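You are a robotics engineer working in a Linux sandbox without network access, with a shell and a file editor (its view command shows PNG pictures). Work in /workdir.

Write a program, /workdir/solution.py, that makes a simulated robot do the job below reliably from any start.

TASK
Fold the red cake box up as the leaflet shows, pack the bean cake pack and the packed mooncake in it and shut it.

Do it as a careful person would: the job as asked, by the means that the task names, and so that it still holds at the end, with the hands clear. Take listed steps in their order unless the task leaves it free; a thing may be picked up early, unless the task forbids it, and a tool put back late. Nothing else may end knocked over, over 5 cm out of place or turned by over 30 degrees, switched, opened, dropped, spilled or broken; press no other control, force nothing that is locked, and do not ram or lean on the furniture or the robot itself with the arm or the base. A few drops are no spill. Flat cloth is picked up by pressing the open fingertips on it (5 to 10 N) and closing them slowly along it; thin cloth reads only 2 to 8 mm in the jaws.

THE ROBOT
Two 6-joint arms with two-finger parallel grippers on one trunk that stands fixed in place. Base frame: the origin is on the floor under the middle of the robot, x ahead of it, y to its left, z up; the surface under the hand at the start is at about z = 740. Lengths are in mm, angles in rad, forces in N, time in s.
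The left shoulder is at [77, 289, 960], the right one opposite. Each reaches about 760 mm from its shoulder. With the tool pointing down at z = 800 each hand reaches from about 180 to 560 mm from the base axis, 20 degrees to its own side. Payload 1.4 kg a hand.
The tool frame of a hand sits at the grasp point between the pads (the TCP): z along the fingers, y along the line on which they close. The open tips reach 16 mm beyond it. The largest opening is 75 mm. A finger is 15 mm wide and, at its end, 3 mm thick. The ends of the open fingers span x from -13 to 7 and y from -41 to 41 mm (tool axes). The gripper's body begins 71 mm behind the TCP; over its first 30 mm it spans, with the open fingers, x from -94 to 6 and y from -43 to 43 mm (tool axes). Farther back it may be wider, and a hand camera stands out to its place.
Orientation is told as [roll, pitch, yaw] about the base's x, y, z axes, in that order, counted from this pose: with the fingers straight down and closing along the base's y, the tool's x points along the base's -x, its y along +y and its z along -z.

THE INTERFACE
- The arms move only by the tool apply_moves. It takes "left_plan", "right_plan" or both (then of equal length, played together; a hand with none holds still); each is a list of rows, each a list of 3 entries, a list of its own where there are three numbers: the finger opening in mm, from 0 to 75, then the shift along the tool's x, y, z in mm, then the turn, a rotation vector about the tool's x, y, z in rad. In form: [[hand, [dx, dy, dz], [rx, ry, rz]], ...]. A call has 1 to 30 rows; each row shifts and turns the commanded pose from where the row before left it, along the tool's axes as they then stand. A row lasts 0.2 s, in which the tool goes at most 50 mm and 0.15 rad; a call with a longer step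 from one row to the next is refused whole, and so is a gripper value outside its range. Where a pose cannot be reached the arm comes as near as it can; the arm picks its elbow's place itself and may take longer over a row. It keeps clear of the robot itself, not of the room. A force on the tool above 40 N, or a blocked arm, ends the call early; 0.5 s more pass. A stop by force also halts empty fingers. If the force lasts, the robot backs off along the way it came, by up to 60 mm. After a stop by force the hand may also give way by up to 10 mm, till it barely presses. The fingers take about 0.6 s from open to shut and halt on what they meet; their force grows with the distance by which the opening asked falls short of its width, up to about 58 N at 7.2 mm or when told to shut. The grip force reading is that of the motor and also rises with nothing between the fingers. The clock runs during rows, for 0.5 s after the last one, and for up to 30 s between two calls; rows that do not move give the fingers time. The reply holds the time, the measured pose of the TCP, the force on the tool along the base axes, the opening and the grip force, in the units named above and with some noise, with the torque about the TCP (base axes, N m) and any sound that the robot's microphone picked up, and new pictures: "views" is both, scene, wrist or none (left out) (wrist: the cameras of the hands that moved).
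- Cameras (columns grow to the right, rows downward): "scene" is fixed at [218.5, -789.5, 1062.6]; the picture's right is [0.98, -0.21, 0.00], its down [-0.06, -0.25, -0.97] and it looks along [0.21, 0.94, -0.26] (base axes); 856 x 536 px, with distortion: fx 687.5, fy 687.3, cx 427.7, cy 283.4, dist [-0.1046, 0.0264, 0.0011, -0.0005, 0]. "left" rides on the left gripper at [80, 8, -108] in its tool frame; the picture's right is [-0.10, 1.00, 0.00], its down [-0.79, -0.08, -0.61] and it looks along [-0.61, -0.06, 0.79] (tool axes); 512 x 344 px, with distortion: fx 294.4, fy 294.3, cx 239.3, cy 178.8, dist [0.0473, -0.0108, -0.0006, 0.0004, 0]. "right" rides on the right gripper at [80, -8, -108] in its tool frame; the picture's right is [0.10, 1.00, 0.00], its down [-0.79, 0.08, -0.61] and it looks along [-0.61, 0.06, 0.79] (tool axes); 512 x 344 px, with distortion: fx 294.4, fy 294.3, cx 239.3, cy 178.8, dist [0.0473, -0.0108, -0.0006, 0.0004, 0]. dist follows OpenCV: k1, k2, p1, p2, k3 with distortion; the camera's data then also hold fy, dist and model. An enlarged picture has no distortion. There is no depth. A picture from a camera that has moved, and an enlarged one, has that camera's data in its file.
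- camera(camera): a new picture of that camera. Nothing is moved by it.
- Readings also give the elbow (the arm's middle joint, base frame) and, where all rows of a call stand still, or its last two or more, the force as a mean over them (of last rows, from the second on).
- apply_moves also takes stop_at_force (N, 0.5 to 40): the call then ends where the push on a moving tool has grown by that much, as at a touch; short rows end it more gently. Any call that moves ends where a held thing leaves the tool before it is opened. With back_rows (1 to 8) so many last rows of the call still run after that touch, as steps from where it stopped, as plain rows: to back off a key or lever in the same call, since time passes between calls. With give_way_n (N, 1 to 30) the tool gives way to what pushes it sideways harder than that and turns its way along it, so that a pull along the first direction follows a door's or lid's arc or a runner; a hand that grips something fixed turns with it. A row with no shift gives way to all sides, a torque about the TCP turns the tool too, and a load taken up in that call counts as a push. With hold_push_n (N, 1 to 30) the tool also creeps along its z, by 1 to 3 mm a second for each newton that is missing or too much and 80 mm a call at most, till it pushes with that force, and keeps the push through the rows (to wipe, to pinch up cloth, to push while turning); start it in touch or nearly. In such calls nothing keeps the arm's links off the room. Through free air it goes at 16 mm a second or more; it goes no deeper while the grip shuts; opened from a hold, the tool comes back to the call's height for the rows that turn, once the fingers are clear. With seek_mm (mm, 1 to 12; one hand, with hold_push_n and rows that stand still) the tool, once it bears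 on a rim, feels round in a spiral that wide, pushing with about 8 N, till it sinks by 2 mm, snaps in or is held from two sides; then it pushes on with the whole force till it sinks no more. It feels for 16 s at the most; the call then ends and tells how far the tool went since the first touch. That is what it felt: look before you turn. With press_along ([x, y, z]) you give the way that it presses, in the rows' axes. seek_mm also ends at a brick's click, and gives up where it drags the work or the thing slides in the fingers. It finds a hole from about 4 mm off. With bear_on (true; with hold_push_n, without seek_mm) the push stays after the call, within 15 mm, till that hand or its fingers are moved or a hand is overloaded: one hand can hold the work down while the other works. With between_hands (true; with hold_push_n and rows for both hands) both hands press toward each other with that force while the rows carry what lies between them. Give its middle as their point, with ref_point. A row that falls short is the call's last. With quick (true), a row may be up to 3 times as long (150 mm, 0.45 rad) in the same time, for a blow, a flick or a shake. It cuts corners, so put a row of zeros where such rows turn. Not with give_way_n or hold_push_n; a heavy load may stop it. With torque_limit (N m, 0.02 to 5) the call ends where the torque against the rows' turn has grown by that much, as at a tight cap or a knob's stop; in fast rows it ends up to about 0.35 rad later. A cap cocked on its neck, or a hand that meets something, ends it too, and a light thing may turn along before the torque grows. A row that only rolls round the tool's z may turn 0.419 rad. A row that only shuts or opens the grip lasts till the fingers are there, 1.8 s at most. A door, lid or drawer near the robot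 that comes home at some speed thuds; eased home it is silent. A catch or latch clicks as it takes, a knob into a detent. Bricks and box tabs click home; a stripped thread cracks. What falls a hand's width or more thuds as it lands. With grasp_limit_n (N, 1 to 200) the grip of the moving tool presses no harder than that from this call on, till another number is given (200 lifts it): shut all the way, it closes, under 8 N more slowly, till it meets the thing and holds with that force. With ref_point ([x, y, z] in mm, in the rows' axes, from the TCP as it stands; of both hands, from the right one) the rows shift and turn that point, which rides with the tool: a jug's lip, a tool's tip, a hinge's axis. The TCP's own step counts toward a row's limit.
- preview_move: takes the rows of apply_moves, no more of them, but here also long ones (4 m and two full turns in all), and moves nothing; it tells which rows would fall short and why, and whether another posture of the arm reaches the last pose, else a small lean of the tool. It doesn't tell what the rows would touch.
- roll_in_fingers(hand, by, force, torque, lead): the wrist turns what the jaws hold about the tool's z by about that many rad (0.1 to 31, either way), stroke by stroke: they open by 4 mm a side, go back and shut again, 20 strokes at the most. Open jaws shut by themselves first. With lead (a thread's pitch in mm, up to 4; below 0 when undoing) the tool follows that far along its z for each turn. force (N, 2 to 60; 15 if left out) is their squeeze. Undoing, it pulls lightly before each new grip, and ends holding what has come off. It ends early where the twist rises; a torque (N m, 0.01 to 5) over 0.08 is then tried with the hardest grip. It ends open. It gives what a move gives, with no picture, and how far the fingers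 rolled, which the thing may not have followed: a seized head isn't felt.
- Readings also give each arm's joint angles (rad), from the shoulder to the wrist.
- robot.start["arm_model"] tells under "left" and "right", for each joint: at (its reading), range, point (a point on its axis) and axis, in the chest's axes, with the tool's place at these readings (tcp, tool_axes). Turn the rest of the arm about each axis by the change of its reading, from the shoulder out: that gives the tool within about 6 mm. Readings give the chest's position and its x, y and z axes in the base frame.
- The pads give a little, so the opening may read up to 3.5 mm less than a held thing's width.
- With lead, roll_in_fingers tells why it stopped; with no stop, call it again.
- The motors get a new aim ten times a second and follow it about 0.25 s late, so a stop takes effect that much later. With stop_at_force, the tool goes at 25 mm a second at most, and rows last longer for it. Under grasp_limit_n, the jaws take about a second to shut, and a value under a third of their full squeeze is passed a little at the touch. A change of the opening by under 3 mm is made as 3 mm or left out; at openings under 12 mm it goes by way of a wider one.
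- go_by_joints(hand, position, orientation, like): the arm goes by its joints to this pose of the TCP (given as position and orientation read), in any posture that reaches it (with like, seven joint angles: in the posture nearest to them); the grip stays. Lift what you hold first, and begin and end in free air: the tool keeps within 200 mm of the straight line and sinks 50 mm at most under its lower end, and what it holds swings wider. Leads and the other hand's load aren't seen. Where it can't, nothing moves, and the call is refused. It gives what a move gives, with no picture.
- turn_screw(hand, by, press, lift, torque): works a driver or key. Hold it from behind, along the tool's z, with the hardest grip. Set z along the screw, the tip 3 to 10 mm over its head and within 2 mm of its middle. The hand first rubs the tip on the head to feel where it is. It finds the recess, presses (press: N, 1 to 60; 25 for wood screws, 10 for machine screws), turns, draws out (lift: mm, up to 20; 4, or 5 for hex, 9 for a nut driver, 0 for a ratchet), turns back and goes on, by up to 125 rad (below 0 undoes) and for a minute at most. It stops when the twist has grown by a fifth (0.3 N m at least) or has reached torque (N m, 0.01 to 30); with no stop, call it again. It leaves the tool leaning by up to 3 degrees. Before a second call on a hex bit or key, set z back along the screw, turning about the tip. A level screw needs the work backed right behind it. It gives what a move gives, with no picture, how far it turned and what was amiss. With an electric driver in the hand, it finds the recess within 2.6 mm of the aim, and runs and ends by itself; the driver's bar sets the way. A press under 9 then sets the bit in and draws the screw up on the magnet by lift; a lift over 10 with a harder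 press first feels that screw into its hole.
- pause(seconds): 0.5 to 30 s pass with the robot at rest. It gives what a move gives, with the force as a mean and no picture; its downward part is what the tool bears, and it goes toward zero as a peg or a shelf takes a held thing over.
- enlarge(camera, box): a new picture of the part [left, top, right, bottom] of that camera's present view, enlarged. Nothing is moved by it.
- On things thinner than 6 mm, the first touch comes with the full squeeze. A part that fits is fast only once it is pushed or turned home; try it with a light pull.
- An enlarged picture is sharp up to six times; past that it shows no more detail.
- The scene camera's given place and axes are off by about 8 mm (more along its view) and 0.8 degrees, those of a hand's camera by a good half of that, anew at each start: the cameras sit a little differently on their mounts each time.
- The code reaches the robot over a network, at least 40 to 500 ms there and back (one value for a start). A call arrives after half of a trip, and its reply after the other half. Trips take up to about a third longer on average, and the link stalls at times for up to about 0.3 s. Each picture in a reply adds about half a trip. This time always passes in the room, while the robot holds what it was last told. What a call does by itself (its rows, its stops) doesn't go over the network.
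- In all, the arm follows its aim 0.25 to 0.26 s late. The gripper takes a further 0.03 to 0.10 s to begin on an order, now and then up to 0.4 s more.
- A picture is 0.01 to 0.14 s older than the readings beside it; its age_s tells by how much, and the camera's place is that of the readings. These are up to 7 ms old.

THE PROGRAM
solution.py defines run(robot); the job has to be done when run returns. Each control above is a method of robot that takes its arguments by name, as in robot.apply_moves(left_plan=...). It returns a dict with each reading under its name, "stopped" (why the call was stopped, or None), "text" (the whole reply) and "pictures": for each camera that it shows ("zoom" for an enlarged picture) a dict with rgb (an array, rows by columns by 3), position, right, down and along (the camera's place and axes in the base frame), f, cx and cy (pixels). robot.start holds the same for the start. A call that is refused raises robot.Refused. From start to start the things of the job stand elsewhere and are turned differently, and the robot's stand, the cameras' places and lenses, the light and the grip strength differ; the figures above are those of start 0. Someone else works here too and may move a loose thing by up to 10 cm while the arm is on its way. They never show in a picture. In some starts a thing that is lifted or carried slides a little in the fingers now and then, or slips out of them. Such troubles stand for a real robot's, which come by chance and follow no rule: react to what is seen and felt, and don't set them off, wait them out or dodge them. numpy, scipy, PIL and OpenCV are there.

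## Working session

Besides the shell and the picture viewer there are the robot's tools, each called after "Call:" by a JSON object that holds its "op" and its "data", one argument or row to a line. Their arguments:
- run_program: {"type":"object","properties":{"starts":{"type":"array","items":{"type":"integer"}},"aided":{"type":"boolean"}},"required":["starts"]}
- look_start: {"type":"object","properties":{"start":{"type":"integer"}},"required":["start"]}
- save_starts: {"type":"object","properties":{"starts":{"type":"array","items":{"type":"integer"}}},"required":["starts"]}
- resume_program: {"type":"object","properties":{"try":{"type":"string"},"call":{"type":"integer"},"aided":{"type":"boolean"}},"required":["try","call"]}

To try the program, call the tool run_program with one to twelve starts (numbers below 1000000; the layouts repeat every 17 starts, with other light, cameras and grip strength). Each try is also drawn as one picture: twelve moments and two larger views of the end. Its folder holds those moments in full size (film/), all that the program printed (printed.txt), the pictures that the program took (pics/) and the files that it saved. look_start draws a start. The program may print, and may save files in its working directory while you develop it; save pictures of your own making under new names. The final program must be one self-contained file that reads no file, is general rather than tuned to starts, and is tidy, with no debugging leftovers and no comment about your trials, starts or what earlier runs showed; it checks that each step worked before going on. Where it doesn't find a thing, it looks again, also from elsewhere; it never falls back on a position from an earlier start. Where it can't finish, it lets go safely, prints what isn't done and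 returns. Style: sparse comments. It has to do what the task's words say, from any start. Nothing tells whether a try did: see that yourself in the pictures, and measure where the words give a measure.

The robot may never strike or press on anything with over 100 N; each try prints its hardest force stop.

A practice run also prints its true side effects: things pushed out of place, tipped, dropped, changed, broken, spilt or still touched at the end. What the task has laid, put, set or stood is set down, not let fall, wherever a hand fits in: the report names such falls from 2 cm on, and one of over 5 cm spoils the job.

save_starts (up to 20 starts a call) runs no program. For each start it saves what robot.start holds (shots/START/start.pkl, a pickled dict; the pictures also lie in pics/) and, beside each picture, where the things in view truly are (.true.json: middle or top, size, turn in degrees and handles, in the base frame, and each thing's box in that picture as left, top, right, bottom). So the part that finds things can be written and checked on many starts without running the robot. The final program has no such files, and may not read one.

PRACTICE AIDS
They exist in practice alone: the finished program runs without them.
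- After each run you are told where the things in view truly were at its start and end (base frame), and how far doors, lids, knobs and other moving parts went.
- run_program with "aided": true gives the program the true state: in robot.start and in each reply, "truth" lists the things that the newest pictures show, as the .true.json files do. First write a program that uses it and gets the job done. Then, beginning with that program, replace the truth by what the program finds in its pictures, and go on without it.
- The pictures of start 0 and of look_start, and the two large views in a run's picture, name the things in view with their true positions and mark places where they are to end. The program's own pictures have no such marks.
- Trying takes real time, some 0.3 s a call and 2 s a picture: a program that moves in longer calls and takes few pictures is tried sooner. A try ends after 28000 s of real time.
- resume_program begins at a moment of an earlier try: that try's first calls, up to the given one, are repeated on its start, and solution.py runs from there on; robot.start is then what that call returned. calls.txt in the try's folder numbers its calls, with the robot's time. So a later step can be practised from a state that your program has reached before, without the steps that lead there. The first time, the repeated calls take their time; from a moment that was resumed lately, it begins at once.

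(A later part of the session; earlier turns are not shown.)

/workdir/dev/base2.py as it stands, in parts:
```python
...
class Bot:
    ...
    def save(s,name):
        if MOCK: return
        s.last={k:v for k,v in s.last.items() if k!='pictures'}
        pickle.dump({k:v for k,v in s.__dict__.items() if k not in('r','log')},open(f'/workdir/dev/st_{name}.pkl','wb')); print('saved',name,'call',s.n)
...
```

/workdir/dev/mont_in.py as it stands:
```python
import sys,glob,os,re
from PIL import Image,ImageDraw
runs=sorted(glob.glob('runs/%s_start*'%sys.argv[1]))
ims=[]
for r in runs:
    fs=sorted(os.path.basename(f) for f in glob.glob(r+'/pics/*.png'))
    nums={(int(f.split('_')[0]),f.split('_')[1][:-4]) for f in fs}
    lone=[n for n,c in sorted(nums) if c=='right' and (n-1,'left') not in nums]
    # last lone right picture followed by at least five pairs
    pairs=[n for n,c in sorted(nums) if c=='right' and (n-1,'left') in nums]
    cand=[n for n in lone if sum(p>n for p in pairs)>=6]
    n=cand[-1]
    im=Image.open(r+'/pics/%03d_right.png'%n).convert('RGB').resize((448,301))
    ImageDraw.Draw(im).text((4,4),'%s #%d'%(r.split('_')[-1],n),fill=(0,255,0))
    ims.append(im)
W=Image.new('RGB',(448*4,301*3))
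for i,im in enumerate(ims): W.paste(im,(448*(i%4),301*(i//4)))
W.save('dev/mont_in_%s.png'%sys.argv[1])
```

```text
truly, parts that move: red cake box front wall turns from 90 (shut) to 0 (open) degrees: 0 at the start, 0 to 159.2 on the way, 89.2 at the end; red cake box right outer wall turns from 90 (shut) to 0 (open) degrees: -0 at the start, -0 to 90.5 on the way, 89.6 at the end; red cake box right front ear turns from 90 (shut) to 0 (open) degrees: -0 at the start, -70.1 to 172 on the way, 89.5 at the end; red cake box back wall turns from 90 (shut) to 0 (open) degrees: -0 at the start, -0 to 152.6 on the way, 91.1 at the end; red cake box left front ear turns from 90 (shut) to 0 (open) degrees: -0 at the start, -70.1 to 170.7 on the way, 89.5 at the end; red cake box left outer wall turns from 90 (shut) to 0 (open) degrees: 0 at the start, 0 to 90.4 on the way, 89.6 at the end; red cake box right wall top turns from 90 (shut) to 0 (open) degrees: 0 at the start, 0 to 98.2 on the way, 90.4 at the end; red cake box right back ear turns from 90 (shut) to 0 (open) degrees: 0 at the start, -41.5 to 172 on the way, 89.6 at the end
packing the packed mooncake: stopped in row 8 (right hand): the held thing left the tool; the commanded pose is now the measured one
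The box is folded, packed and shut.

start 181: the program ran to its end; ended at 966 s after 445 calls; force stops 0; side effects: none; picture: runs/128_start181/film.png
truly, at the start (base frame, mm): red cake box middle [298.0, -2.0, 741.0], turned -90.0 degrees; bean cake pack middle [460.0, -225.0, 750.0], turned -129.0 degrees; red cake box inside top [302.0, -2.0, 743.0], turned -90.0 degrees; packed mooncake middle [354.0, -341.0, 751.0], turned 140.0 degrees; red cake box left outer wall middle [297.0, 121.0, 741.0], turned to 0.0 degrees (shut 90.0, open 0.0); red cake box front wall middle [202.0, -2.0, 741.0], turned to 0.0 degrees (shut 90.0, open 0.0); red cake box left front ear middle [202.0, 110.0, 741.0], turned to -0.0 degrees (shut 90.0, open 0.0); red cake box left wall top middle [296.0, 158.0, 741.0], turned to 0.0 degrees (shut 90.0, open 0.0); red cake box back wall middle [393.0, -1.0, 741.0], turned to -0.0 degrees (shut 90.0, open 0.0); red cake box left back ear middle [391.0, 112.0, 741.0], turned to 0.0 degrees (shut 90.0, open 0.0); red cake box left inner wall middle [296.0, 195.0, 741.0], turned to 0.0 degrees (shut 90.0, open 0.0); red cake box right inner wall middle [299.0, -198.0, 741.0], turned to 0.0 degrees (shut 90.0, open 0.0); red cake box right outer wall middle [298.0, -124.0, 741.0], turned to 0.0 degrees (shut 90.0, open 0.0); red cake box right front ear middle [204.0, -115.0, 741.0], turned to -0.0 degrees (shut 90.0, open 0.0); red cake box right wall top middle [299.0, -161.0, 741.0], turned to 0.0 degrees (shut 90.0, open 0.0); red cake box right back ear middle [393.0, -113.0, 741.0], turned to 0.0 degrees (shut 90.0, open 0.0)
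truly, at the end (base frame, mm): red cake box left wall top middle [397.0, 146.0, 809.0], turned to 90.6 degrees (shut 90.0, open 0.0); red cake box right wall top middle [396.0, -25.0, 809.0], turned to 91.3 degrees (shut 90.0, open 0.0); red cake box left outer wall middle [397.0, 149.0, 776.0], turned to 89.6 degrees (shut 90.0, open 0.0); red cake box right outer wall middle [396.0, -28.0, 776.0], turned to 89.6 degrees (shut 90.0, open 0.0); red cake box left lid wing middle [398.0, 137.0, 782.0], turned to 90.6 degrees (shut 90.0, open 0.0); red cake box right lid wing middle [396.0, -16.0, 782.0], turned to 90.8 degrees (shut 90.0, open 0.0); red cake box left inner wall middle [397.0, 142.0, 776.0], turned to 88.8 degrees (shut 90.0, open 0.0); red cake box right inner wall middle [396.0, -21.0, 776.0], turned to 88.1 degrees (shut 90.0, open 0.0); red cake box lid middle [397.0, 61.0, 807.0], turned to 91.1 degrees (shut 90.0, open 0.0); red cake box front wall middle [334.0, 61.0, 775.0], turned to 89.2 degrees (shut 90.0, open 0.0); red cake box tuck flap middle [337.0, 61.0, 774.0], turned to 88.5 degrees (shut 90.0, open 0.0); red cake box back wall middle [457.0, 60.0, 776.0], turned to 91.1 degrees (shut 90.0, open 0.0)
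truly, parts that move: red cake box left outer wall turns from 90 (shut) to 0 (open) degrees: 0 at the start, 0 to 90.4 on the way, 89.6 at the end; red cake box front wall turns from 90 (shut) to 0 (open) degrees: 0 at the start, 0 to 155.5 on the way, 89.2 at the end; red cake box left front ear turns from 90 (shut) to 0 (open) degrees: -0 at the start, -57.1 to 169.9 on the way, 89.5 at the end; red cake box left wall top turns from 90 (shut) to 0 (open) degrees: 0 at the start, 0 to 98.3 on the way, 90.6 at the end; red cake box back wall turns from 90 (shut) to 0 (open) degrees: -0 at the start, -0 to 151.7 on the way, 91.1 at the end; red cake box left back ear turns from 90 (shut) to 0 (open) degrees: 0 at the start, -38.3 to 172 on the way, 89.6 at the end; red cake box left inner wall turns from 90 (shut) to 0 (open) degrees: 0 at the start, 0 to 120 on the way, 88.8 at the end; red cake box right inner wall turns from 90 (shut) to 0 (open) degrees: 0 at the start, 0 to 118.7 on the way, 88.1 at the end
The box is folded, packed and shut.

start 182: the program ran to its end; ended at 863 s after 410 calls; force stops 0; side effects: none; picture: runs/128_start182/film.png
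truly, at the start (base frame, mm): red cake box middle [325.0, 46.0, 741.0], turned -87.0 degrees; bean cake pack middle [509.0, -232.0, 750.0], turned 88.0 degrees; red cake box inside top [329.0, 47.0, 743.0], turned -87.0 degrees; packed mooncake middle [331.0, -347.0, 751.0], turned 177.0 degrees; red cake box front wall middle [230.0, 41.0, 741.0], turned to 0.0 degrees (shut 90.0, open 0.0); red cake box right inner wall middle [337.0, -150.0, 741.0], turned to 0.0 degrees (shut 90.0, open 0.0); red cake box right front ear middle [238.0, -72.0, 741.0], turned to -0.0 degrees (shut 90.0, open 0.0); red cake box left front ear middle [225.0, 153.0, 741.0], turned to -0.0 degrees (shut 90.0, open 0.0); red cake box right wall top middle [335.0, -113.0, 741.0], turned to 0.0 degrees (shut 90.0, open 0.0); red cake box right outer wall middle [332.0, -76.0, 741.0], turned to 0.0 degrees (shut 90.0, open 0.0); red cake box left outer wall middle [318.0, 169.0, 741.0], turned to 0.0 degrees (shut 90.0, open 0.0); red cake box back wall middle [421.0, 52.0, 741.0], turned to -0.0 degrees (shut 90.0, open 0.0); red cake box left wall top middle [316.0, 206.0, 741.0], turned to 0.0 degrees (shut 90.0, open 0.0); red cake box right back ear middle [426.0, -61.0, 741.0], turned to 0.0 degrees (shut 90.0, open 0.0); red cake box left back ear middle [413.0, 164.0, 741.0], turned to 0.0 degrees (shut 90.0, open 0.0); red cake box left inner wall middle [314.0, 243.0, 741.0], turned to 0.0 degrees (shut 90.0, open 0.0)
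truly, at the end (base frame, mm): red cake box middle [404.0, 65.0, 741.0], turned -90.0 degrees; red cake box left wall top middle [405.0, 150.0, 809.0], turned to 93.7 degrees (shut 90.0, open 0.0); red cake box right wall top middle [404.0, -21.0, 809.0], turned to 90.7 degrees (shut 90.0, open 0.0); red cake box left outer wall middle [405.0, 153.0, 776.0], turned to 89.6 degrees (shut 90.0, open 0.0); red cake box left lid wing middle [405.0, 142.0, 782.0], turned to 89.2 degrees (shut 90.0, open 0.0); red cake box right outer wall middle [404.0, -24.0, 776.0], turned to 89.6 degrees (shut 90.0, open 0.0); red cake box right lid wing middle [404.0, -13.0, 782.0], turned to 89.1 degrees (shut 90.0, open 0.0); red cake box left inner wall middle [404.0, 146.0, 776.0], turned to 85.7 degrees (shut 90.0, open 0.0); red cake box right inner wall middle [404.0, -17.0, 776.0], turned to 88.7 degrees (shut 90.0, open 0.0); red cake box lid middle [404.0, 65.0, 807.0], turned to 91.1 degrees (shut 90.0, open 0.0); red cake box front wall middle [342.0, 65.0, 775.0], turned to 89.2 degrees (shut 90.0, open 0.0); red cake box tuck flap middle [345.0, 65.0, 774.0], turned to 88.6 degrees (shut 90.0, open 0.0); red cake box back wall middle [465.0, 64.0, 776.0], turned to 91.1 degrees (shut 90.0, open 0.0)
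truly, parts that move: red cake box front wall turns from 90 (shut) to 0 (open) degrees: 0 at the start, 0 to 159.3 on the way, 89.2 at the end; red cake box right inner wall turns from 90 (shut) to 0 (open) degrees: 0 at the start, 0 to 114.2 on the way, 88.7 at the end; red cake box right front ear turns from 90 (shut) to 0 (open) degrees: -0 at the start, -70.9 to 172 on the way, 89.5 at the end; red cake box left front ear turns from 90 (shut) to 0 (open) degrees: -0 at the start, -70.9 to 170.7 on the way, 89.5 at the end; red cake box right wall top turns from 90 (shut) to 0 (open) degrees: 0 at the start, 0 to 99.1 on the way, 90.7 at the end; red cake box right outer wall turns from 90 (shut) to 0 (open) degrees: 0 at the start, 0 to 90.4 on the way, 89.6 at the end; red cake box left outer wall turns from 90 (shut) to 0 (open) degrees: 0 at the start, 0 to 90.4 on the way, 89.6 at the end; red cake box back wall turns from 90 (shut) to 0 (open) degrees: -0 at the start, -0 to 151.1 on the way, 91.1 at the end
The box is folded, packed and shut.

start 170: the program ran to its end; ended at 992 s after 456 calls; force stops 0; side effects: none; picture: runs/128_start170/film.png
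truly, at the start (base frame, mm): red cake box middle [356.0, 134.0, 741.0], turned -89.0 degrees; bean cake pack middle [359.0, -225.0, 750.0], turned 109.0 degrees; red cake box inside top [360.0, 134.0, 743.0], turned -89.0 degrees; packed mooncake middle [267.0, -178.0, 751.0], turned 124.0 degrees; red cake box right inner wall middle [360.0, -63.0, 741.0], turned to 0.0 degrees (shut 90.0, open 0.0); red cake box front wall middle [261.0, 132.0, 741.0], turned to 0.0 degrees (shut 90.0, open 0.0); red cake box right wall top middle [360.0, -26.0, 741.0], turned to 0.0 degrees (shut 90.0, open 0.0); red cake box left front ear middle [260.0, 244.0, 741.0], turned to -0.0 degrees (shut 90.0, open 0.0); red cake box left outer wall middle [354.0, 256.0, 741.0], turned to 0.0 degrees (shut 90.0, open 0.0); red cake box right outer wall middle [359.0, 11.0, 741.0], turned to 0.0 degrees (shut 90.0, open 0.0); red cake box right front ear middle [264.0, 19.0, 741.0], turned to -0.0 degrees (shut 90.0, open 0.0); red cake box back wall middle [452.0, 136.0, 741.0], turned to -0.0 degrees (shut 90.0, open 0.0); red cake box left wall top middle [353.0, 294.0, 741.0], turned to 0.0 degrees (shut 90.0, open 0.0); red cake box right back ear middle [453.0, 23.0, 741.0], turned to 0.0 degrees (shut 90.0, open 0.0); red cake box left back ear middle [448.0, 248.0, 741.0], turned to 0.0 degrees (shut 90.0, open 0.0); red cake box left inner wall middle [352.0, 330.0, 741.0], turned to 0.0 degrees (shut 90.0, open 0.0)
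truly, at the end (base frame, mm): red cake box middle [399.0, 60.0, 741.0], turned -89.0 degrees; red cake box right wall top middle [401.0, -25.0, 809.0], turned to 93.4 degrees (shut 90.0, open 0.0); red cake box left wall top middle [398.0, 145.0, 809.0], turned to 93.2 degrees (shut 90.0, open 0.0); red cake box right outer wall middle [401.0, -28.0, 776.0], turned to 89.6 degrees (shut 90.0, open 0.0); red cake box right lid wing middle [401.0, -17.0, 782.0], turned to 89.6 degrees (shut 90.0, open 0.0); red cake box left outer wall middle [397.0, 149.0, 776.0], turned to 89.6 degrees (shut 90.0, open 0.0); red cake box left lid wing middle [398.0, 138.0, 782.0], turned to 89.2 degrees (shut 90.0, open 0.0); red cake box right inner wall middle [401.0, -21.0, 776.0], turned to 86.0 degrees (shut 90.0, open 0.0); red cake box left inner wall middle [398.0, 142.0, 776.0], turned to 86.2 degrees (shut 90.0, open 0.0); red cake box lid middle [399.0, 60.0, 807.0], turned to 91.1 degrees (shut 90.0, open 0.0); red cake box front wall middle [337.0, 59.0, 775.0], turned to 89.2 degrees (shut 90.0, open 0.0); red cake box tuck flap middle [340.0, 59.0, 774.0], turned to 88.5 degrees (shut 90.0, open 0.0); red cake box back wall middle [460.0, 61.0, 776.0], turned to 91.1 degrees (shut 90.0, open 0.0)
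truly, parts that move: red cake box right inner wall turns from 90 (shut) to 0 (open) degrees: 0 at the start, 0 to 115.3 on the way, 86 at the end; red cake box front wall turns from 90 (shut) to 0 (open) degrees: 0 at the start, 0 to 149.2 on the way, 89.2 at the end; red cake box right wall top turns from 90 (shut) to 0 (open) degrees: 0 at the start, 0 to 99.6 on the way, 93.4 at the end; red cake box left front ear turns from 90 (shut) to 0 (open) degrees: -0 at the start, -35.2 to 170.9 on the way, 89.5 at the end; red cake box left outer wall turns from 90 (shut) to 0 (open) degrees: 0 at the start, 0 to 90.4 on the way, 89.6 at the end; red cake box right outer wall turns from 90 (shut) to 0 (open) degrees: 0 at the start, 0 to 90.5 on the way, 89.6 at the end; red cake box right front ear turns from 90 (shut) to 0 (open) degrees: -0 at the start, -35.2 to 172 on the way, 89.5 at the end; red cake box back wall turns from 90 (shut) to 0 (open) degrees: -0 at the start, -0 to 152.2 on the way, 91.1 at the end
The box is folded, packed and shut.

start 172: the program ran to its end; ended at 1052 s after 478 calls; force stops 0; side effects: none; picture: runs/128_start172/film.png
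truly, at the start (base frame, mm): red cake box middle [383.0, 148.0, 741.0], turned -70.0 degrees; bean cake pack middle [421.0, -172.0, 750.0], turned -59.0 degrees; red cake box inside top [387.0, 149.0, 743.0], turned -70.0 degrees; packed mooncake middle [596.0, -11.0, 751.0], turned 10.0 degrees; red cake box front wall middle [294.0, 115.0, 741.0], turned to 0.0 degrees (shut 90.0, open 0.0); red cake box left outer wall middle [341.0, 263.0, 741.0], turned to 0.0 degrees (shut 90.0, open 0.0); red cake box left front ear middle [256.0, 221.0, 741.0], turned to -0.0 degrees (shut 90.0, open 0.0); red cake box back wall middle [473.0, 181.0, 741.0], turned to -0.0 degrees (shut 90.0, open 0.0); red cake box left wall top middle [328.0, 298.0, 741.0], turned to 0.0 degrees (shut 90.0, open 0.0); red cake box left back ear middle [433.0, 286.0, 741.0], turned to 0.0 degrees (shut 90.0, open 0.0); red cake box right outer wall middle [425.0, 33.0, 741.0], turned to 0.0 degrees (shut 90.0, open 0.0); red cake box left inner wall middle [315.0, 332.0, 741.0], turned to 0.0 degrees (shut 90.0, open 0.0); red cake box right front ear middle [333.0, 10.0, 741.0], turned to -0.0 degrees (shut 90.0, open 0.0); red cake box right back ear middle [510.0, 75.0, 741.0], turned to 0.0 degrees (shut 90.0, open 0.0); red cake box right wall top middle [438.0, -2.0, 741.0], turned to 0.0 degrees (shut 90.0, open 0.0); red cake box lid middle [561.0, 213.0, 741.0], turned to -0.0 degrees (shut 90.0, open 0.0)
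truly, at the end (base frame, mm): red cake box left wall top middle [383.0, 149.0, 809.0], turned to 92.9 degrees (shut 90.0, open 0.0); red cake box right wall top middle [382.0, -21.0, 809.0], turned to 92.8 degrees (shut 90.0, open 0.0); red cake box left outer wall middle [383.0, 152.0, 776.0], turned to 89.6 degrees (shut 90.0, open 0.0); red cake box left lid wing middle [384.0, 141.0, 782.0], turned to 89.9 degrees (shut 90.0, open 0.0); red cake box right outer wall middle [382.0, -25.0, 776.0], turned to 89.6 degrees (shut 90.0, open 0.0); red cake box right lid wing middle [383.0, -12.0, 782.0], turned to 91.8 degrees (shut 90.0, open 0.0); red cake box left inner wall middle [383.0, 145.0, 776.0], turned to 86.5 degrees (shut 90.0, open 0.0); red cake box right inner wall middle [382.0, -18.0, 776.0], turned to 86.6 degrees (shut 90.0, open 0.0); red cake box lid middle [383.0, 64.0, 807.0], turned to 91.1 degrees (shut 90.0, open 0.0); red cake box front wall middle [321.0, 64.0, 775.0], turned to 89.2 degrees (shut 90.0, open 0.0); red cake box tuck flap middle [324.0, 64.0, 774.0], turned to 88.5 degrees (shut 90.0, open 0.0); red cake box back wall middle [443.0, 63.0, 776.0], turned to 91.1 degrees (shut 90.0, open 0.0); yellow t-shirt middle [527.0, -456.0, 766.0], its own corners (two of the hem, then the upper outer ends) [[545.0, -464.0, 741.0], [511.0, -406.0, 741.0], [489.0, -369.0, 745.0], [593.0, -529.0, 741.0]], the middle of its top edge [526.0, -341.0, 741.0], 24% lying open
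truly, parts that move: red cake box front wall turns from 90 (shut) to 0 (open) degrees: 0 at the start, 0 to 158.2 on the way, 89.2 at the end; red cake box left outer wall turns from 90 (shut) to 0 (open) degrees: 0 at the start, 0 to 90.4 on the way, 89.6 at the end; red cake box left front ear turns from 90 (shut) to 0 (open) degrees: -0 at the start, -66.2 to 169.4 on the way, 89.5 at the end; red cake box back wall turns from 90 (shut) to 0 (open) degrees: -0 at the start, -0 to 151.6 on the way, 91.1 at the end; red cake box left wall top turns from 90 (shut) to 0 (open) degrees: 0 at the start, -0.1 to 98.4 on the way, 92.9 at the end; red cake box left back ear turns from 90 (shut) to 0 (open) degrees: 0 at the start, -38.9 to 172 on the way, 89.6 at the end; red cake box right outer wall turns from 90 (shut) to 0 (open) degrees: 0 at the start, 0 to 90.5 on the way, 89.6 at the end; red cake box left inner wall turns from 90 (shut) to 0 (open) degrees: 0 at the start, -0.2 to 119.6 on the way, 86.5 at the end
The box is folded, packed and shut.

start 174: the program ran to its end; ended at 1044 s after 487 calls; force stops 0; side effects: none; picture: runs/128_start174/film.png
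truly, at the start (base frame, mm): red cake box middle [336.0, 132.0, 741.0], turned -71.0 degrees; bean cake pack middle [290.0, -262.0, 750.0], turned 28.0 degrees; red cake box inside top [339.0, 133.0, 743.0], turned -71.0 degrees; packed mooncake middle [319.0, -171.0, 751.0], turned 93.0 degrees; red cake box right inner wall middle [400.0, -54.0, 741.0], turned to 0.0 degrees (shut 90.0, open 0.0); red cake box front wall middle [246.0, 101.0, 741.0], turned to 0.0 degrees (shut 90.0, open 0.0); red cake box right wall top middle [388.0, -19.0, 741.0], turned to 0.0 degrees (shut 90.0, open 0.0); red cake box left outer wall middle [296.0, 248.0, 741.0], turned to 0.0 degrees (shut 90.0, open 0.0); red cake box back wall middle [426.0, 163.0, 741.0], turned to -0.0 degrees (shut 90.0, open 0.0); red cake box left front ear middle [210.0, 208.0, 741.0], turned to -0.0 degrees (shut 90.0, open 0.0); red cake box right outer wall middle [375.0, 16.0, 741.0], turned to 0.0 degrees (shut 90.0, open 0.0); red cake box right front ear middle [283.0, -5.0, 741.0], turned to -0.0 degrees (shut 90.0, open 0.0); red cake box left wall top middle [283.0, 283.0, 741.0], turned to 0.0 degrees (shut 90.0, open 0.0); red cake box left back ear middle [388.0, 269.0, 741.0], turned to 0.0 degrees (shut 90.0, open 0.0); red cake box right back ear middle [461.0, 56.0, 741.0], turned to 0.0 degrees (shut 90.0, open 0.0); red cake box left inner wall middle [271.0, 318.0, 741.0], turned to 0.0 degrees (shut 90.0, open 0.0)
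truly, at the end (base frame, mm): red cake box middle [411.0, 71.0, 741.0], turned -89.0 degrees; red cake box left wall top middle [410.0, 156.0, 809.0], turned to 93.4 degrees (shut 90.0, open 0.0); red cake box right wall top middle [412.0, -15.0, 809.0], turned to 93.6 degrees (shut 90.0, open 0.0); red cake box left outer wall middle [410.0, 159.0, 776.0], turned to 89.6 degrees (shut 90.0, open 0.0); red cake box right outer wall middle [412.0, -18.0, 776.0], turned to 89.6 degrees (shut 90.0, open 0.0); red cake box left lid wing middle [411.0, 147.0, 782.0], turned to 90.2 degrees (shut 90.0, open 0.0); red cake box right lid wing middle [413.0, -6.0, 782.0], turned to 90.6 degrees (shut 90.0, open 0.0); red cake box left inner wall middle [410.0, 152.0, 776.0], turned to 86.0 degrees (shut 90.0, open 0.0); red cake box right inner wall middle [412.0, -11.0, 776.0], turned to 85.8 degrees (shut 90.0, open 0.0); red cake box lid middle [411.0, 71.0, 807.0], turned to 91.1 degrees (shut 90.0, open 0.0); red cake box front wall middle [349.0, 70.0, 775.0], turned to 89.2 degrees (shut 90.0, open 0.0); red cake box tuck flap middle [352.0, 70.0, 774.0], turned to 88.5 degrees (shut 90.0, open 0.0); red cake box back wall middle [472.0, 71.0, 776.0], turned to 91.1 degrees (shut 90.0, open 0.0)
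truly, parts that move: red cake box right inner wall turns from 90 (shut) to 0 (open) degrees: 0 at the start, 0 to 113.8 on the way, 85.8 at the end; red cake box front wall turns from 90 (shut) to 0 (open) degrees: 0 at the start, 0 to 151 on the way, 89.2 at the end; red cake box right wall top turns from 90 (shut) to 0 (open) degrees: 0 at the start, 0 to 99.5 on the way, 93.6 at the end; red cake box left outer wall turns from 90 (shut) to 0 (open) degrees: 0 at the start, 0 to 90.1 on the way, 89.6 at the end; red cake box back wall turns from 90 (shut) to 0 (open) degrees: -0 at the start, -0 to 151.1 on the way, 91.1 at the end; red cake box left front ear turns from 90 (shut) to 0 (open) degrees: -0 at the start, -41.6 to 171.7 on the way, 89.5 at the end; red cake box right outer wall turns from 90 (shut) to 0 (open) degrees: 0 at the start, 0 to 90.5 on the way, 89.6 at the end; red cake box right front ear turns from 90 (shut) to 0 (open) degrees: -0 at the start, -41.6 to 172 on the way, 89.5 at the end
The box is folded, packed and shut.

start 178: the program ran to its end; ended at 995 s after 460 calls; force stops 0; side effects: none; picture: runs/128_start178/film.png
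truly, at the start (base frame, mm): red cake box middle [222.0, 234.0, 741.0], turned -84.0 degrees; bean cake pack middle [267.0, -43.0, 750.0], turned -3.0 degrees; red cake box inside top [226.0, 235.0, 743.0], turned -84.0 degrees; packed mooncake middle [356.0, 37.0, 751.0], turned 10.0 degrees; red cake box left back ear middle [304.0, 356.0, 741.0], turned to 0.0 degrees (shut 90.0, open 0.0); red cake box right inner wall middle [243.0, 39.0, 741.0], turned to 0.0 degrees (shut 90.0, open 0.0); red cake box right wall top middle [239.0, 75.0, 741.0], turned to 0.0 degrees (shut 90.0, open 0.0); red cake box left lid wing middle [400.0, 356.0, 741.0], turned to 0.0 degrees (shut 90.0, open 0.0); red cake box right outer wall middle [235.0, 112.0, 741.0], turned to 0.0 degrees (shut 90.0, open 0.0); red cake box back wall middle [317.0, 244.0, 741.0], turned to -0.0 degrees (shut 90.0, open 0.0); red cake box left outer wall middle [209.0, 356.0, 741.0], turned to 0.0 degrees (shut 90.0, open 0.0); red cake box right back ear middle [327.0, 132.0, 741.0], turned to 0.0 degrees (shut 90.0, open 0.0); red cake box left wall top middle [205.0, 393.0, 741.0], turned to 0.0 degrees (shut 90.0, open 0.0); red cake box lid middle [410.0, 254.0, 741.0], turned to -0.0 degrees (shut 90.0, open 0.0); red cake box left inner wall middle [201.0, 430.0, 741.0], turned to 0.0 degrees (shut 90.0, open 0.0); red cake box tuck flap middle [500.0, 264.0, 741.0], turned to -0.0 degrees (shut 90.0, open 0.0)
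truly, at the end (base frame, mm): red cake box right wall top middle [415.0, -18.0, 810.0], turned to 89.3 degrees (shut 90.0, open 0.0); red cake box left wall top middle [414.0, 152.0, 809.0], turned to 92.9 degrees (shut 90.0, open 0.0); red cake box right outer wall middle [415.0, -21.0, 776.0], turned to 89.6 degrees (shut 90.0, open 0.0); red cake box left outer wall middle [414.0, 156.0, 776.0], turned to 89.6 degrees (shut 90.0, open 0.0); red cake box right lid wing middle [416.0, -10.0, 782.0], turned to 90.3 degrees (shut 90.0, open 0.0); red cake box left lid wing middle [414.0, 143.0, 782.0], turned to 92.1 degrees (shut 90.0, open 0.0); red cake box right inner wall middle [415.0, -14.0, 776.0], turned to 90.1 degrees (shut 90.0, open 0.0); red cake box left inner wall middle [414.0, 149.0, 776.0], turned to 86.4 degrees (shut 90.0, open 0.0); red cake box lid middle [415.0, 67.0, 807.0], turned to 91.1 degrees (shut 90.0, open 0.0); red cake box front wall middle [352.0, 67.0, 775.0], turned to 89.2 degrees (shut 90.0, open 0.0); red cake box tuck flap middle [355.0, 67.0, 774.0], turned to 88.6 degrees (shut 90.0, open 0.0); red cake box back wall middle [475.0, 68.0, 776.0], turned to 91.1 degrees (shut 90.0, open 0.0); yellow t-shirt middle [377.0, -406.0, 765.0], its own corners (two of the hem, then the upper outer ends) [[395.0, -414.0, 741.0], [361.0, -356.0, 741.0], [339.0, -320.0, 745.0], [443.0, -479.0, 741.0]], the middle of its top edge [378.0, -284.0, 742.0], 24% lying open; box leaflet middle [716.0, 240.0, 873.0], turned -90.0 degrees
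truly, parts that move: red cake box left back ear turns from 90 (shut) to 0 (open) degrees: 0 at the start, -38.9 to 172 on the way, 89.6 at the end; red cake box right inner wall turns from 90 (shut) to 0 (open) degrees: 0 at the start, 0 to 116.7 on the way, 90.1 at the end; red cake box right wall top turns from 90 (shut) to 0 (open) degrees: 0 at the start, 0 to 99 on the way, 89.3 at the end; red cake box left lid wing turns from 90 (shut) to 0 (open) degrees: 0 at the start, -33.1 to 172 on the way, 92.1 at the end; red cake box right outer wall turns from 90 (shut) to 0 (open) degrees: 0 at the start, 0 to 90.5 on the way, 89.6 at the end; red cake box back wall turns from 90 (shut) to 0 (open) degrees: -0 at the start, -0 to 151.7 on the way, 91.1 at the end; red cake box left outer wall turns from 90 (shut) to 0 (open) degrees: 0 at the start, 0 to 90.4 on the way, 89.6 at the end; red cake box right back ear turns from 90 (shut) to 0 (open) degrees: 0 at the start, -38.9 to 172 on the way, 89.6 at the end
The box is folded, packed and shut.

start 183: the program ran to its end; ended at 1099 s after 463 calls; force stops 0; side effects: none; picture: runs/128_start183/film.png
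truly, at the start (base frame, mm): red cake box middle [431.0, 265.0, 741.0], turned -81.0 degrees; bean cake pack middle [468.0, -48.0, 750.0], turned -32.0 degrees; red cake box inside top [435.0, 266.0, 743.0], turned -81.0 degrees; packed mooncake middle [363.0, -38.0, 751.0], turned -28.0 degrees; red cake box front wall middle [337.0, 250.0, 741.0], turned to 0.0 degrees (shut 90.0, open 0.0); red cake box left front ear middle [320.0, 361.0, 741.0], turned to -0.0 degrees (shut 90.0, open 0.0); red cake box left outer wall middle [411.0, 386.0, 741.0], turned to 0.0 degrees (shut 90.0, open 0.0); red cake box right front ear middle [356.0, 139.0, 741.0], turned to -0.0 degrees (shut 90.0, open 0.0); red cake box right outer wall middle [451.0, 144.0, 741.0], turned to 0.0 degrees (shut 90.0, open 0.0); red cake box back wall middle [525.0, 281.0, 741.0], turned to -0.0 degrees (shut 90.0, open 0.0); red cake box left wall top middle [405.0, 423.0, 741.0], turned to 0.0 degrees (shut 90.0, open 0.0); red cake box left back ear middle [505.0, 391.0, 741.0], turned to 0.0 degrees (shut 90.0, open 0.0); red cake box right wall top middle [457.0, 107.0, 741.0], turned to 0.0 degrees (shut 90.0, open 0.0); red cake box left inner wall middle [399.0, 459.0, 741.0], turned to 0.0 degrees (shut 90.0, open 0.0); red cake box right back ear middle [542.0, 169.0, 741.0], turned to 0.0 degrees (shut 90.0, open 0.0); red cake box right inner wall middle [463.0, 71.0, 741.0], turned to 0.0 degrees (shut 90.0, open 0.0)
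truly, at the end (base frame, mm): red cake box right wall top middle [405.0, -27.0, 809.0], turned to 92.8 degrees (shut 90.0, open 0.0); red cake box left wall top middle [405.0, 144.0, 809.0], turned to 93.1 degrees (shut 90.0, open 0.0); red cake box right outer wall middle [405.0, -30.0, 776.0], turned to 89.6 degrees (shut 90.0, open 0.0); red cake box right lid wing middle [406.0, -18.0, 782.0], turned to 90.6 degrees (shut 90.0, open 0.0); red cake box left outer wall middle [405.0, 147.0, 776.0], turned to 89.6 degrees (shut 90.0, open 0.0); red cake box left lid wing middle [406.0, 135.0, 782.0], turned to 92.4 degrees (shut 90.0, open 0.0); red cake box right inner wall middle [405.0, -23.0, 776.0], turned to 86.6 degrees (shut 90.0, open 0.0); red cake box left inner wall middle [405.0, 140.0, 776.0], turned to 86.3 degrees (shut 90.0, open 0.0); red cake box lid middle [405.0, 59.0, 807.0], turned to 91.1 degrees (shut 90.0, open 0.0); red cake box front wall middle [343.0, 58.0, 775.0], turned to 89.2 degrees (shut 90.0, open 0.0); red cake box tuck flap middle [346.0, 58.0, 774.0], turned to 88.5 degrees (shut 90.0, open 0.0); red cake box back wall middle [466.0, 59.0, 776.0], turned to 91.1 degrees (shut 90.0, open 0.0); yellow t-shirt middle [577.0, -406.0, 766.0], its own corners (two of the hem, then the upper outer ends) [[595.0, -414.0, 741.0], [561.0, -356.0, 741.0], [539.0, -319.0, 745.0], [643.0, -479.0, 741.0]], the middle of its top edge [576.0, -291.0, 741.0], 24% lying open
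truly, parts that move: red cake box front wall turns from 90 (shut) to 0 (open) degrees: 0 at the start, 0 to 149.6 on the way, 89.2 at the end; red cake box left front ear turns from 90 (shut) to 0 (open) degrees: -0 at the start, -36.5 to 169.8 on the way, 89.5 at the end; red cake box left outer wall turns from 90 (shut) to 0 (open) degrees: 0 at the start, 0 to 90.4 on the way, 89.6 at the end; red cake box right front ear turns from 90 (shut) to 0 (open) degrees: -0 at the start, -36.5 to 172 on the way, 89.5 at the end; red cake box right outer wall turns from 90 (shut) to 0 (open) degrees: 0 at the start, 0 to 90.5 on the way, 89.6 at the end; red cake box back wall turns from 90 (shut) to 0 (open) degrees: -0 at the start, -0 to 149.9 on the way, 91.1 at the end; red cake box left wall top turns from 90 (shut) to 0 (open) degrees: 0 at the start, 0 to 98.7 on the way, 93.1 at the end; red cake box left back ear turns from 90 (shut) to 0 (open) degrees: 0 at the start, -32.5 to 172 on the way, 89.6 at the end
The box is folded, packed and shut.

start 184: the program ran to its end; ended at 1004 s after 490 calls; force stops 0; side effects: none; picture: runs/128_start184/film.png
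truly, at the start (base frame, mm): red cake box middle [288.0, 208.0, 741.0], turned -67.0 degrees; bean cake pack middle [301.0, -202.0, 750.0], turned 52.0 degrees; red cake box inside top [291.0, 210.0, 743.0], turned -67.0 degrees; packed mooncake middle [252.0, -75.0, 751.0], turned 11.0 degrees; yellow t-shirt middle [427.0, -456.0, 766.0], its own corners (two of the hem, then the upper outer ends) [[445.0, -464.0, 741.0], [411.0, -406.0, 741.0], [389.0, -369.0, 745.0], [493.0, -529.0, 741.0]], the middle of its top edge [426.0, -341.0, 741.0], 24% lying open; red cake box back wall middle [376.0, 245.0, 741.0], turned to -0.0 degrees (shut 90.0, open 0.0); red cake box left back ear middle [331.0, 348.0, 741.0], turned to 0.0 degrees (shut 90.0, open 0.0); red cake box left outer wall middle [241.0, 321.0, 741.0], turned to 0.0 degrees (shut 90.0, open 0.0); red cake box right back ear middle [418.0, 141.0, 741.0], turned to 0.0 degrees (shut 90.0, open 0.0); red cake box right outer wall middle [335.0, 95.0, 741.0], turned to 0.0 degrees (shut 90.0, open 0.0); red cake box front wall middle [200.0, 171.0, 741.0], turned to 0.0 degrees (shut 90.0, open 0.0); red cake box lid middle [463.0, 281.0, 741.0], turned to -0.0 degrees (shut 90.0, open 0.0); red cake box left wall top middle [226.0, 355.0, 741.0], turned to 0.0 degrees (shut 90.0, open 0.0); red cake box left front ear middle [157.0, 275.0, 741.0], turned to -0.0 degrees (shut 90.0, open 0.0); red cake box left lid wing middle [424.0, 376.0, 741.0], turned to 0.0 degrees (shut 90.0, open 0.0); red cake box right wall top middle [349.0, 60.0, 741.0], turned to 0.0 degrees (shut 90.0, open 0.0)
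truly, at the end (base frame, mm): red cake box right wall top middle [405.0, -25.0, 810.0], turned to 89.9 degrees (shut 90.0, open 0.0); red cake box left wall top middle [409.0, 145.0, 809.0], turned to 93.6 degrees (shut 90.0, open 0.0); red cake box right outer wall middle [405.0, -28.0, 776.0], turned to 89.6 degrees (shut 90.0, open 0.0); red cake box right lid wing middle [406.0, -17.0, 782.0], turned to 89.9 degrees (shut 90.0, open 0.0); red cake box left outer wall middle [409.0, 149.0, 776.0], turned to 89.6 degrees (shut 90.0, open 0.0); red cake box left lid wing middle [410.0, 137.0, 782.0], turned to 90.8 degrees (shut 90.0, open 0.0); red cake box right inner wall middle [406.0, -21.0, 776.0], turned to 89.5 degrees (shut 90.0, open 0.0); red cake box left inner wall middle [409.0, 141.0, 776.0], turned to 85.8 degrees (shut 90.0, open 0.0); red cake box lid middle [408.0, 60.0, 807.0], turned to 91.1 degrees (shut 90.0, open 0.0); red cake box front wall middle [345.0, 61.0, 775.0], turned to 89.2 degrees (shut 90.0, open 0.0); red cake box tuck flap middle [348.0, 61.0, 774.0], turned to 88.6 degrees (shut 90.0, open 0.0); red cake box back wall middle [468.0, 59.0, 776.0], turned to 91.1 degrees (shut 90.0, open 0.0); yellow t-shirt middle [427.0, -456.0, 766.0], its own corners (two of the hem, then the upper outer ends) [[445.0, -464.0, 741.0], [411.0, -406.0, 741.0], [389.0, -369.0, 745.0], [493.0, -529.0, 741.0]], the middle of its top edge [426.0, -341.0, 741.0], 24% lying open; box leaflet middle [749.0, 209.0, 873.0], turned -90.0 degrees
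truly, parts that move: red cake box back wall turns from 90 (shut) to 0 (open) degrees: -0 at the start, -0 to 150.8 on the way, 91.1 at the end; red cake box left back ear turns from 90 (shut) to 0 (open) degrees: 0 at the start, -35.1 to 172 on the way, 89.6 at the end; red cake box left outer wall turns from 90 (shut) to 0 (open) degrees: 0 at the start, 0 to 90.4 on the way, 89.6 at the end; red cake box right back ear turns from 90 (shut) to 0 (open) degrees: 0 at the start, -35.1 to 172 on the way, 89.6 at the end; red cake box right outer wall turns from 90 (shut) to 0 (open) degrees: 0 at the start, 0 to 90.5 on the way, 89.6 at the end; red cake box front wall turns from 90 (shut) to 0 (open) degrees: 0 at the start, 0 to 148.9 on the way, 89.2 at the end; red cake box lid turns from 90 (shut) to 0 (open) degrees: -0 at the start, -15.6 to 91.1 on the way, 91.1 at the end; red cake box left wall top turns from 90 (shut) to 0 (open) degrees: 0 at the start, 0 to 98.1 on the way, 93.6 at the end
setting the packed mooncake aside: the packed mooncake is out of sight
moving the blank: left hand out of reach, approached as far as the arm can: row 2 (row 2: the arm would meet the robot's body; short by 19.0 mm and 0.087 rad)
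The box is folded, packed and shut.

start 186: the program ran to its end; ended at 1070 s after 479 calls; force stops 0; side effects: none; picture: runs/128_start186/film.png
truly, at the start (base frame, mm): red cake box middle [313.0, 169.0, 741.0], turned -83.0 degrees; bean cake pack middle [511.0, -170.0, 750.0], turned 4.0 degrees; red cake box inside top [317.0, 170.0, 743.0], turned -83.0 degrees; packed mooncake middle [360.0, -186.0, 751.0], turned -173.0 degrees; red cake box front wall middle [219.0, 158.0, 741.0], turned to 0.0 degrees (shut 90.0, open 0.0); red cake box back wall middle [408.0, 181.0, 741.0], turned to -0.0 degrees (shut 90.0, open 0.0); red cake box right outer wall middle [328.0, 48.0, 741.0], turned to 0.0 degrees (shut 90.0, open 0.0); red cake box left outer wall middle [299.0, 291.0, 741.0], turned to 0.0 degrees (shut 90.0, open 0.0); red cake box right front ear middle [234.0, 46.0, 741.0], turned to -0.0 degrees (shut 90.0, open 0.0); red cake box left front ear middle [206.0, 269.0, 741.0], turned to -0.0 degrees (shut 90.0, open 0.0); red cake box right back ear middle [421.0, 69.0, 741.0], turned to 0.0 degrees (shut 90.0, open 0.0); red cake box right wall top middle [333.0, 11.0, 741.0], turned to 0.0 degrees (shut 90.0, open 0.0); red cake box left back ear middle [393.0, 292.0, 741.0], turned to 0.0 degrees (shut 90.0, open 0.0); red cake box left wall top middle [294.0, 328.0, 741.0], turned to 0.0 degrees (shut 90.0, open 0.0); yellow t-shirt middle [477.0, -456.0, 766.0], its own corners (two of the hem, then the upper outer ends) [[495.0, -464.0, 741.0], [461.0, -406.0, 741.0], [439.0, -369.0, 745.0], [543.0, -529.0, 741.0]], the middle of its top edge [476.0, -341.0, 741.0], 24% lying open; red cake box right inner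 wall middle [337.0, -26.0, 741.0], turned to 0.0 degrees (shut 90.0, open 0.0)
truly, at the end (base frame, mm): red cake box right wall top middle [428.0, -14.0, 809.0], turned to 91.1 degrees (shut 90.0, open 0.0); red cake box left wall top middle [422.0, 157.0, 809.0], turned to 93.7 degrees (shut 90.0, open 0.0); red cake box right outer wall middle [429.0, -17.0, 776.0], turned to 89.6 degrees (shut 90.0, open 0.0); red cake box right lid wing middle [429.0, -4.0, 782.0], turned to 92.2 degrees (shut 90.0, open 0.0); red cake box left outer wall middle [422.0, 160.0, 776.0], turned to 89.6 degrees (shut 90.0, open 0.0); red cake box right inner wall middle [428.0, -10.0, 776.0], turned to 88.3 degrees (shut 90.0, open 0.0); red cake box left lid wing middle [423.0, 148.0, 782.0], turned to 90.3 degrees (shut 90.0, open 0.0); red cake box left inner wall middle [422.0, 153.0, 776.0], turned to 85.7 degrees (shut 90.0, open 0.0); red cake box lid middle [426.0, 72.0, 807.0], turned to 91.1 degrees (shut 90.0, open 0.0); red cake box front wall middle [363.0, 69.0, 775.0], turned to 89.2 degrees (shut 90.0, open 0.0); red cake box tuck flap middle [366.0, 69.0, 774.0], turned to 88.5 degrees (shut 90.0, open 0.0); red cake box back wall middle [486.0, 74.0, 776.0], turned to 91.1 degrees (shut 90.0, open 0.0); yellow t-shirt middle [477.0, -456.0, 766.0], its own corners (two of the hem, then the upper outer ends) [[495.0, -464.0, 741.0], [461.0, -406.0, 741.0], [439.0, -369.0, 745.0], [543.0, -529.0, 741.0]], the middle of its top edge [476.0, -341.0, 741.0], 24% lying open
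truly, parts that move: red cake box front wall turns from 90 (shut) to 0 (open) degrees: 0 at the start, 0 to 158.6 on the way, 89.2 at the end; red cake box back wall turns from 90 (shut) to 0 (open) degrees: -0 at the start, -0 to 152.3 on the way, 91.1 at the end; red cake box right outer wall turns from 90 (shut) to 0 (open) degrees: 0 at the start, 0 to 90.5 on the way, 89.6 at the end; red cake box left outer wall turns from 90 (shut) to 0 (open) degrees: 0 at the start, 0 to 90.3 on the way, 89.6 at the end; red cake box right front ear turns from 90 (shut) to 0 (open) degrees: -0 at the start, -69 to 172 on the way, 89.5 at the end; red cake box left front ear turns from 90 (shut) to 0 (open) degrees: -0 at the start, -69 to 170.1 on the way, 89.5 at the end; red cake box right back ear turns from 90 (shut) to 0 (open) degrees: 0 at the start, -40.4 to 172 on the way, 89.6 at the end; red cake box right wall top turns from 90 (shut) to 0 (open) degrees: 0 at the start, 0 to 98.6 on the way, 91.1 at the end
bending the front wall: stopped in row 19 (right hand): the arm was blocked; the commanded pose is now the measured one
The box is folded, packed and shut.
```

```bash
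cd /workdir; cmp solution.py dev/solution_127.py && echo same; python3 dev/mont_in.py 128; for r in runs/128_*; do echo $r; cut -c1-170 $r/printed.txt; done; ls runs/128_start180/film runs/128_start180
```

```text
same
runs/128_start170
The box is folded, packed and shut.
runs/128_start172
The box is folded, packed and shut.
runs/128_start174
The box is folded, packed and shut.
runs/128_start177
The box is folded, packed and shut.
runs/128_start178
The box is folded, packed and shut.
runs/128_start179
The box is folded, packed and shut.
runs/128_start180
packing the packed mooncake: stopped in row 8 (right hand): the held thing left the tool; the commanded pose is now the measured one
The box is folded, packed and shut.
runs/128_start181
The box is folded, packed and shut.
runs/128_start182
The box is folded, packed and shut.
runs/128_start183
The box is folded, packed and shut.
runs/128_start184
setting the packed mooncake aside: the packed mooncake is out of sight
moving the blank: left hand out of reach, approached as far as the arm can: row 2 (row 2: the arm would meet the robot's body; short by 19.0 mm and 0.087 rad)
The box is folded, packed and shut.
runs/128_start186
bending the front wall: stopped in row 19 (right hand): the arm was blocked; the commanded pose is now the measured one
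The box is folded, packed and shut.
runs/128_start180:
calls.txt
film
film.png
pics
printed.txt
solution.py

runs/128_start180/film:
00_0s.png
01_38s.png
02_76s.png
03_126s.png
04_182s.png
05_264s.png
06_381s.png
07_531s.png
08_691s.png
09_855s.png
10_999s.png
11_1115s.png
```

View /workdir/dev/mont_in_128.png

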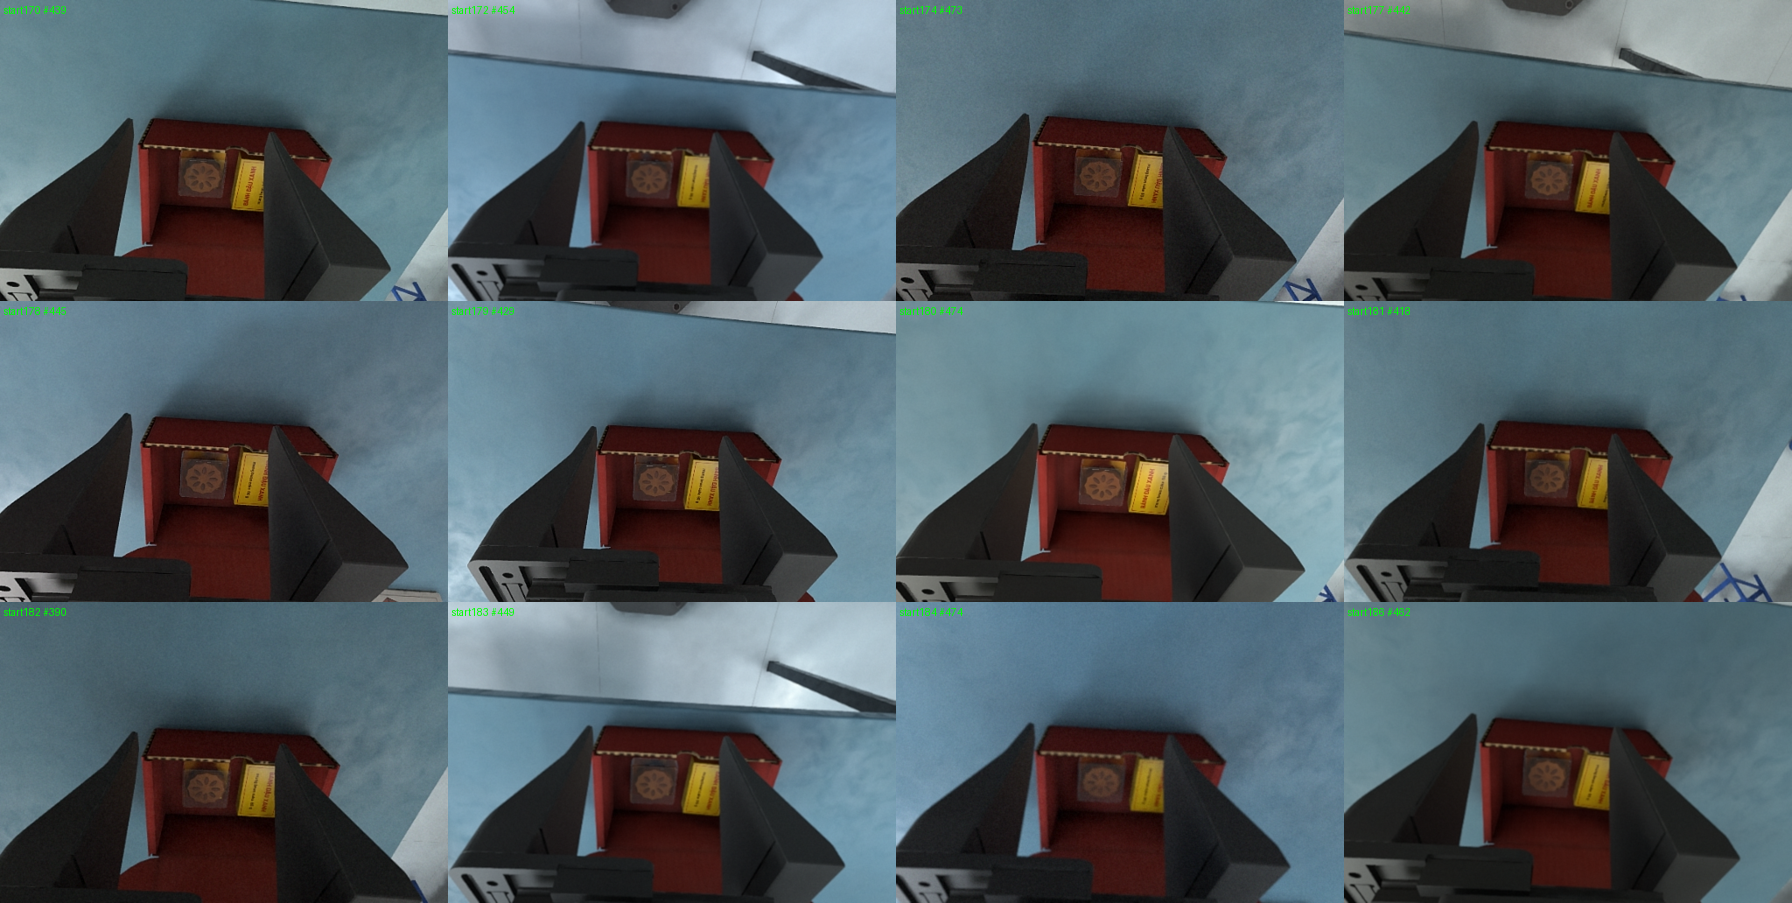

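```bash
cd /workdir; python3 - <<'E'
import glob
from PIL import Image,ImageDraw
W=Image.new('RGB',(480*4,300*3))
for i,r in enumerate(sorted(glob.glob('runs/128_start*'))):
    f=sorted(glob.glob(r+'/film/11_*.png'))[-1]
    im=Image.open(f).convert('RGB').resize((480,300))
    ImageDraw.Draw(im).text((4,4),r.split('_')[-1],fill=(0,255,0))
    W.paste(im,(480*(i%4),300*(i//4)))
W.save('dev/mont_end_128.png')
E
cmp solution.py runs/128_start180/solution.py && echo "solution.py is the file that ran"; python3 -m py_compile solution.py && echo compiles
```

```text
solution.py is the file that ran
compiles
```

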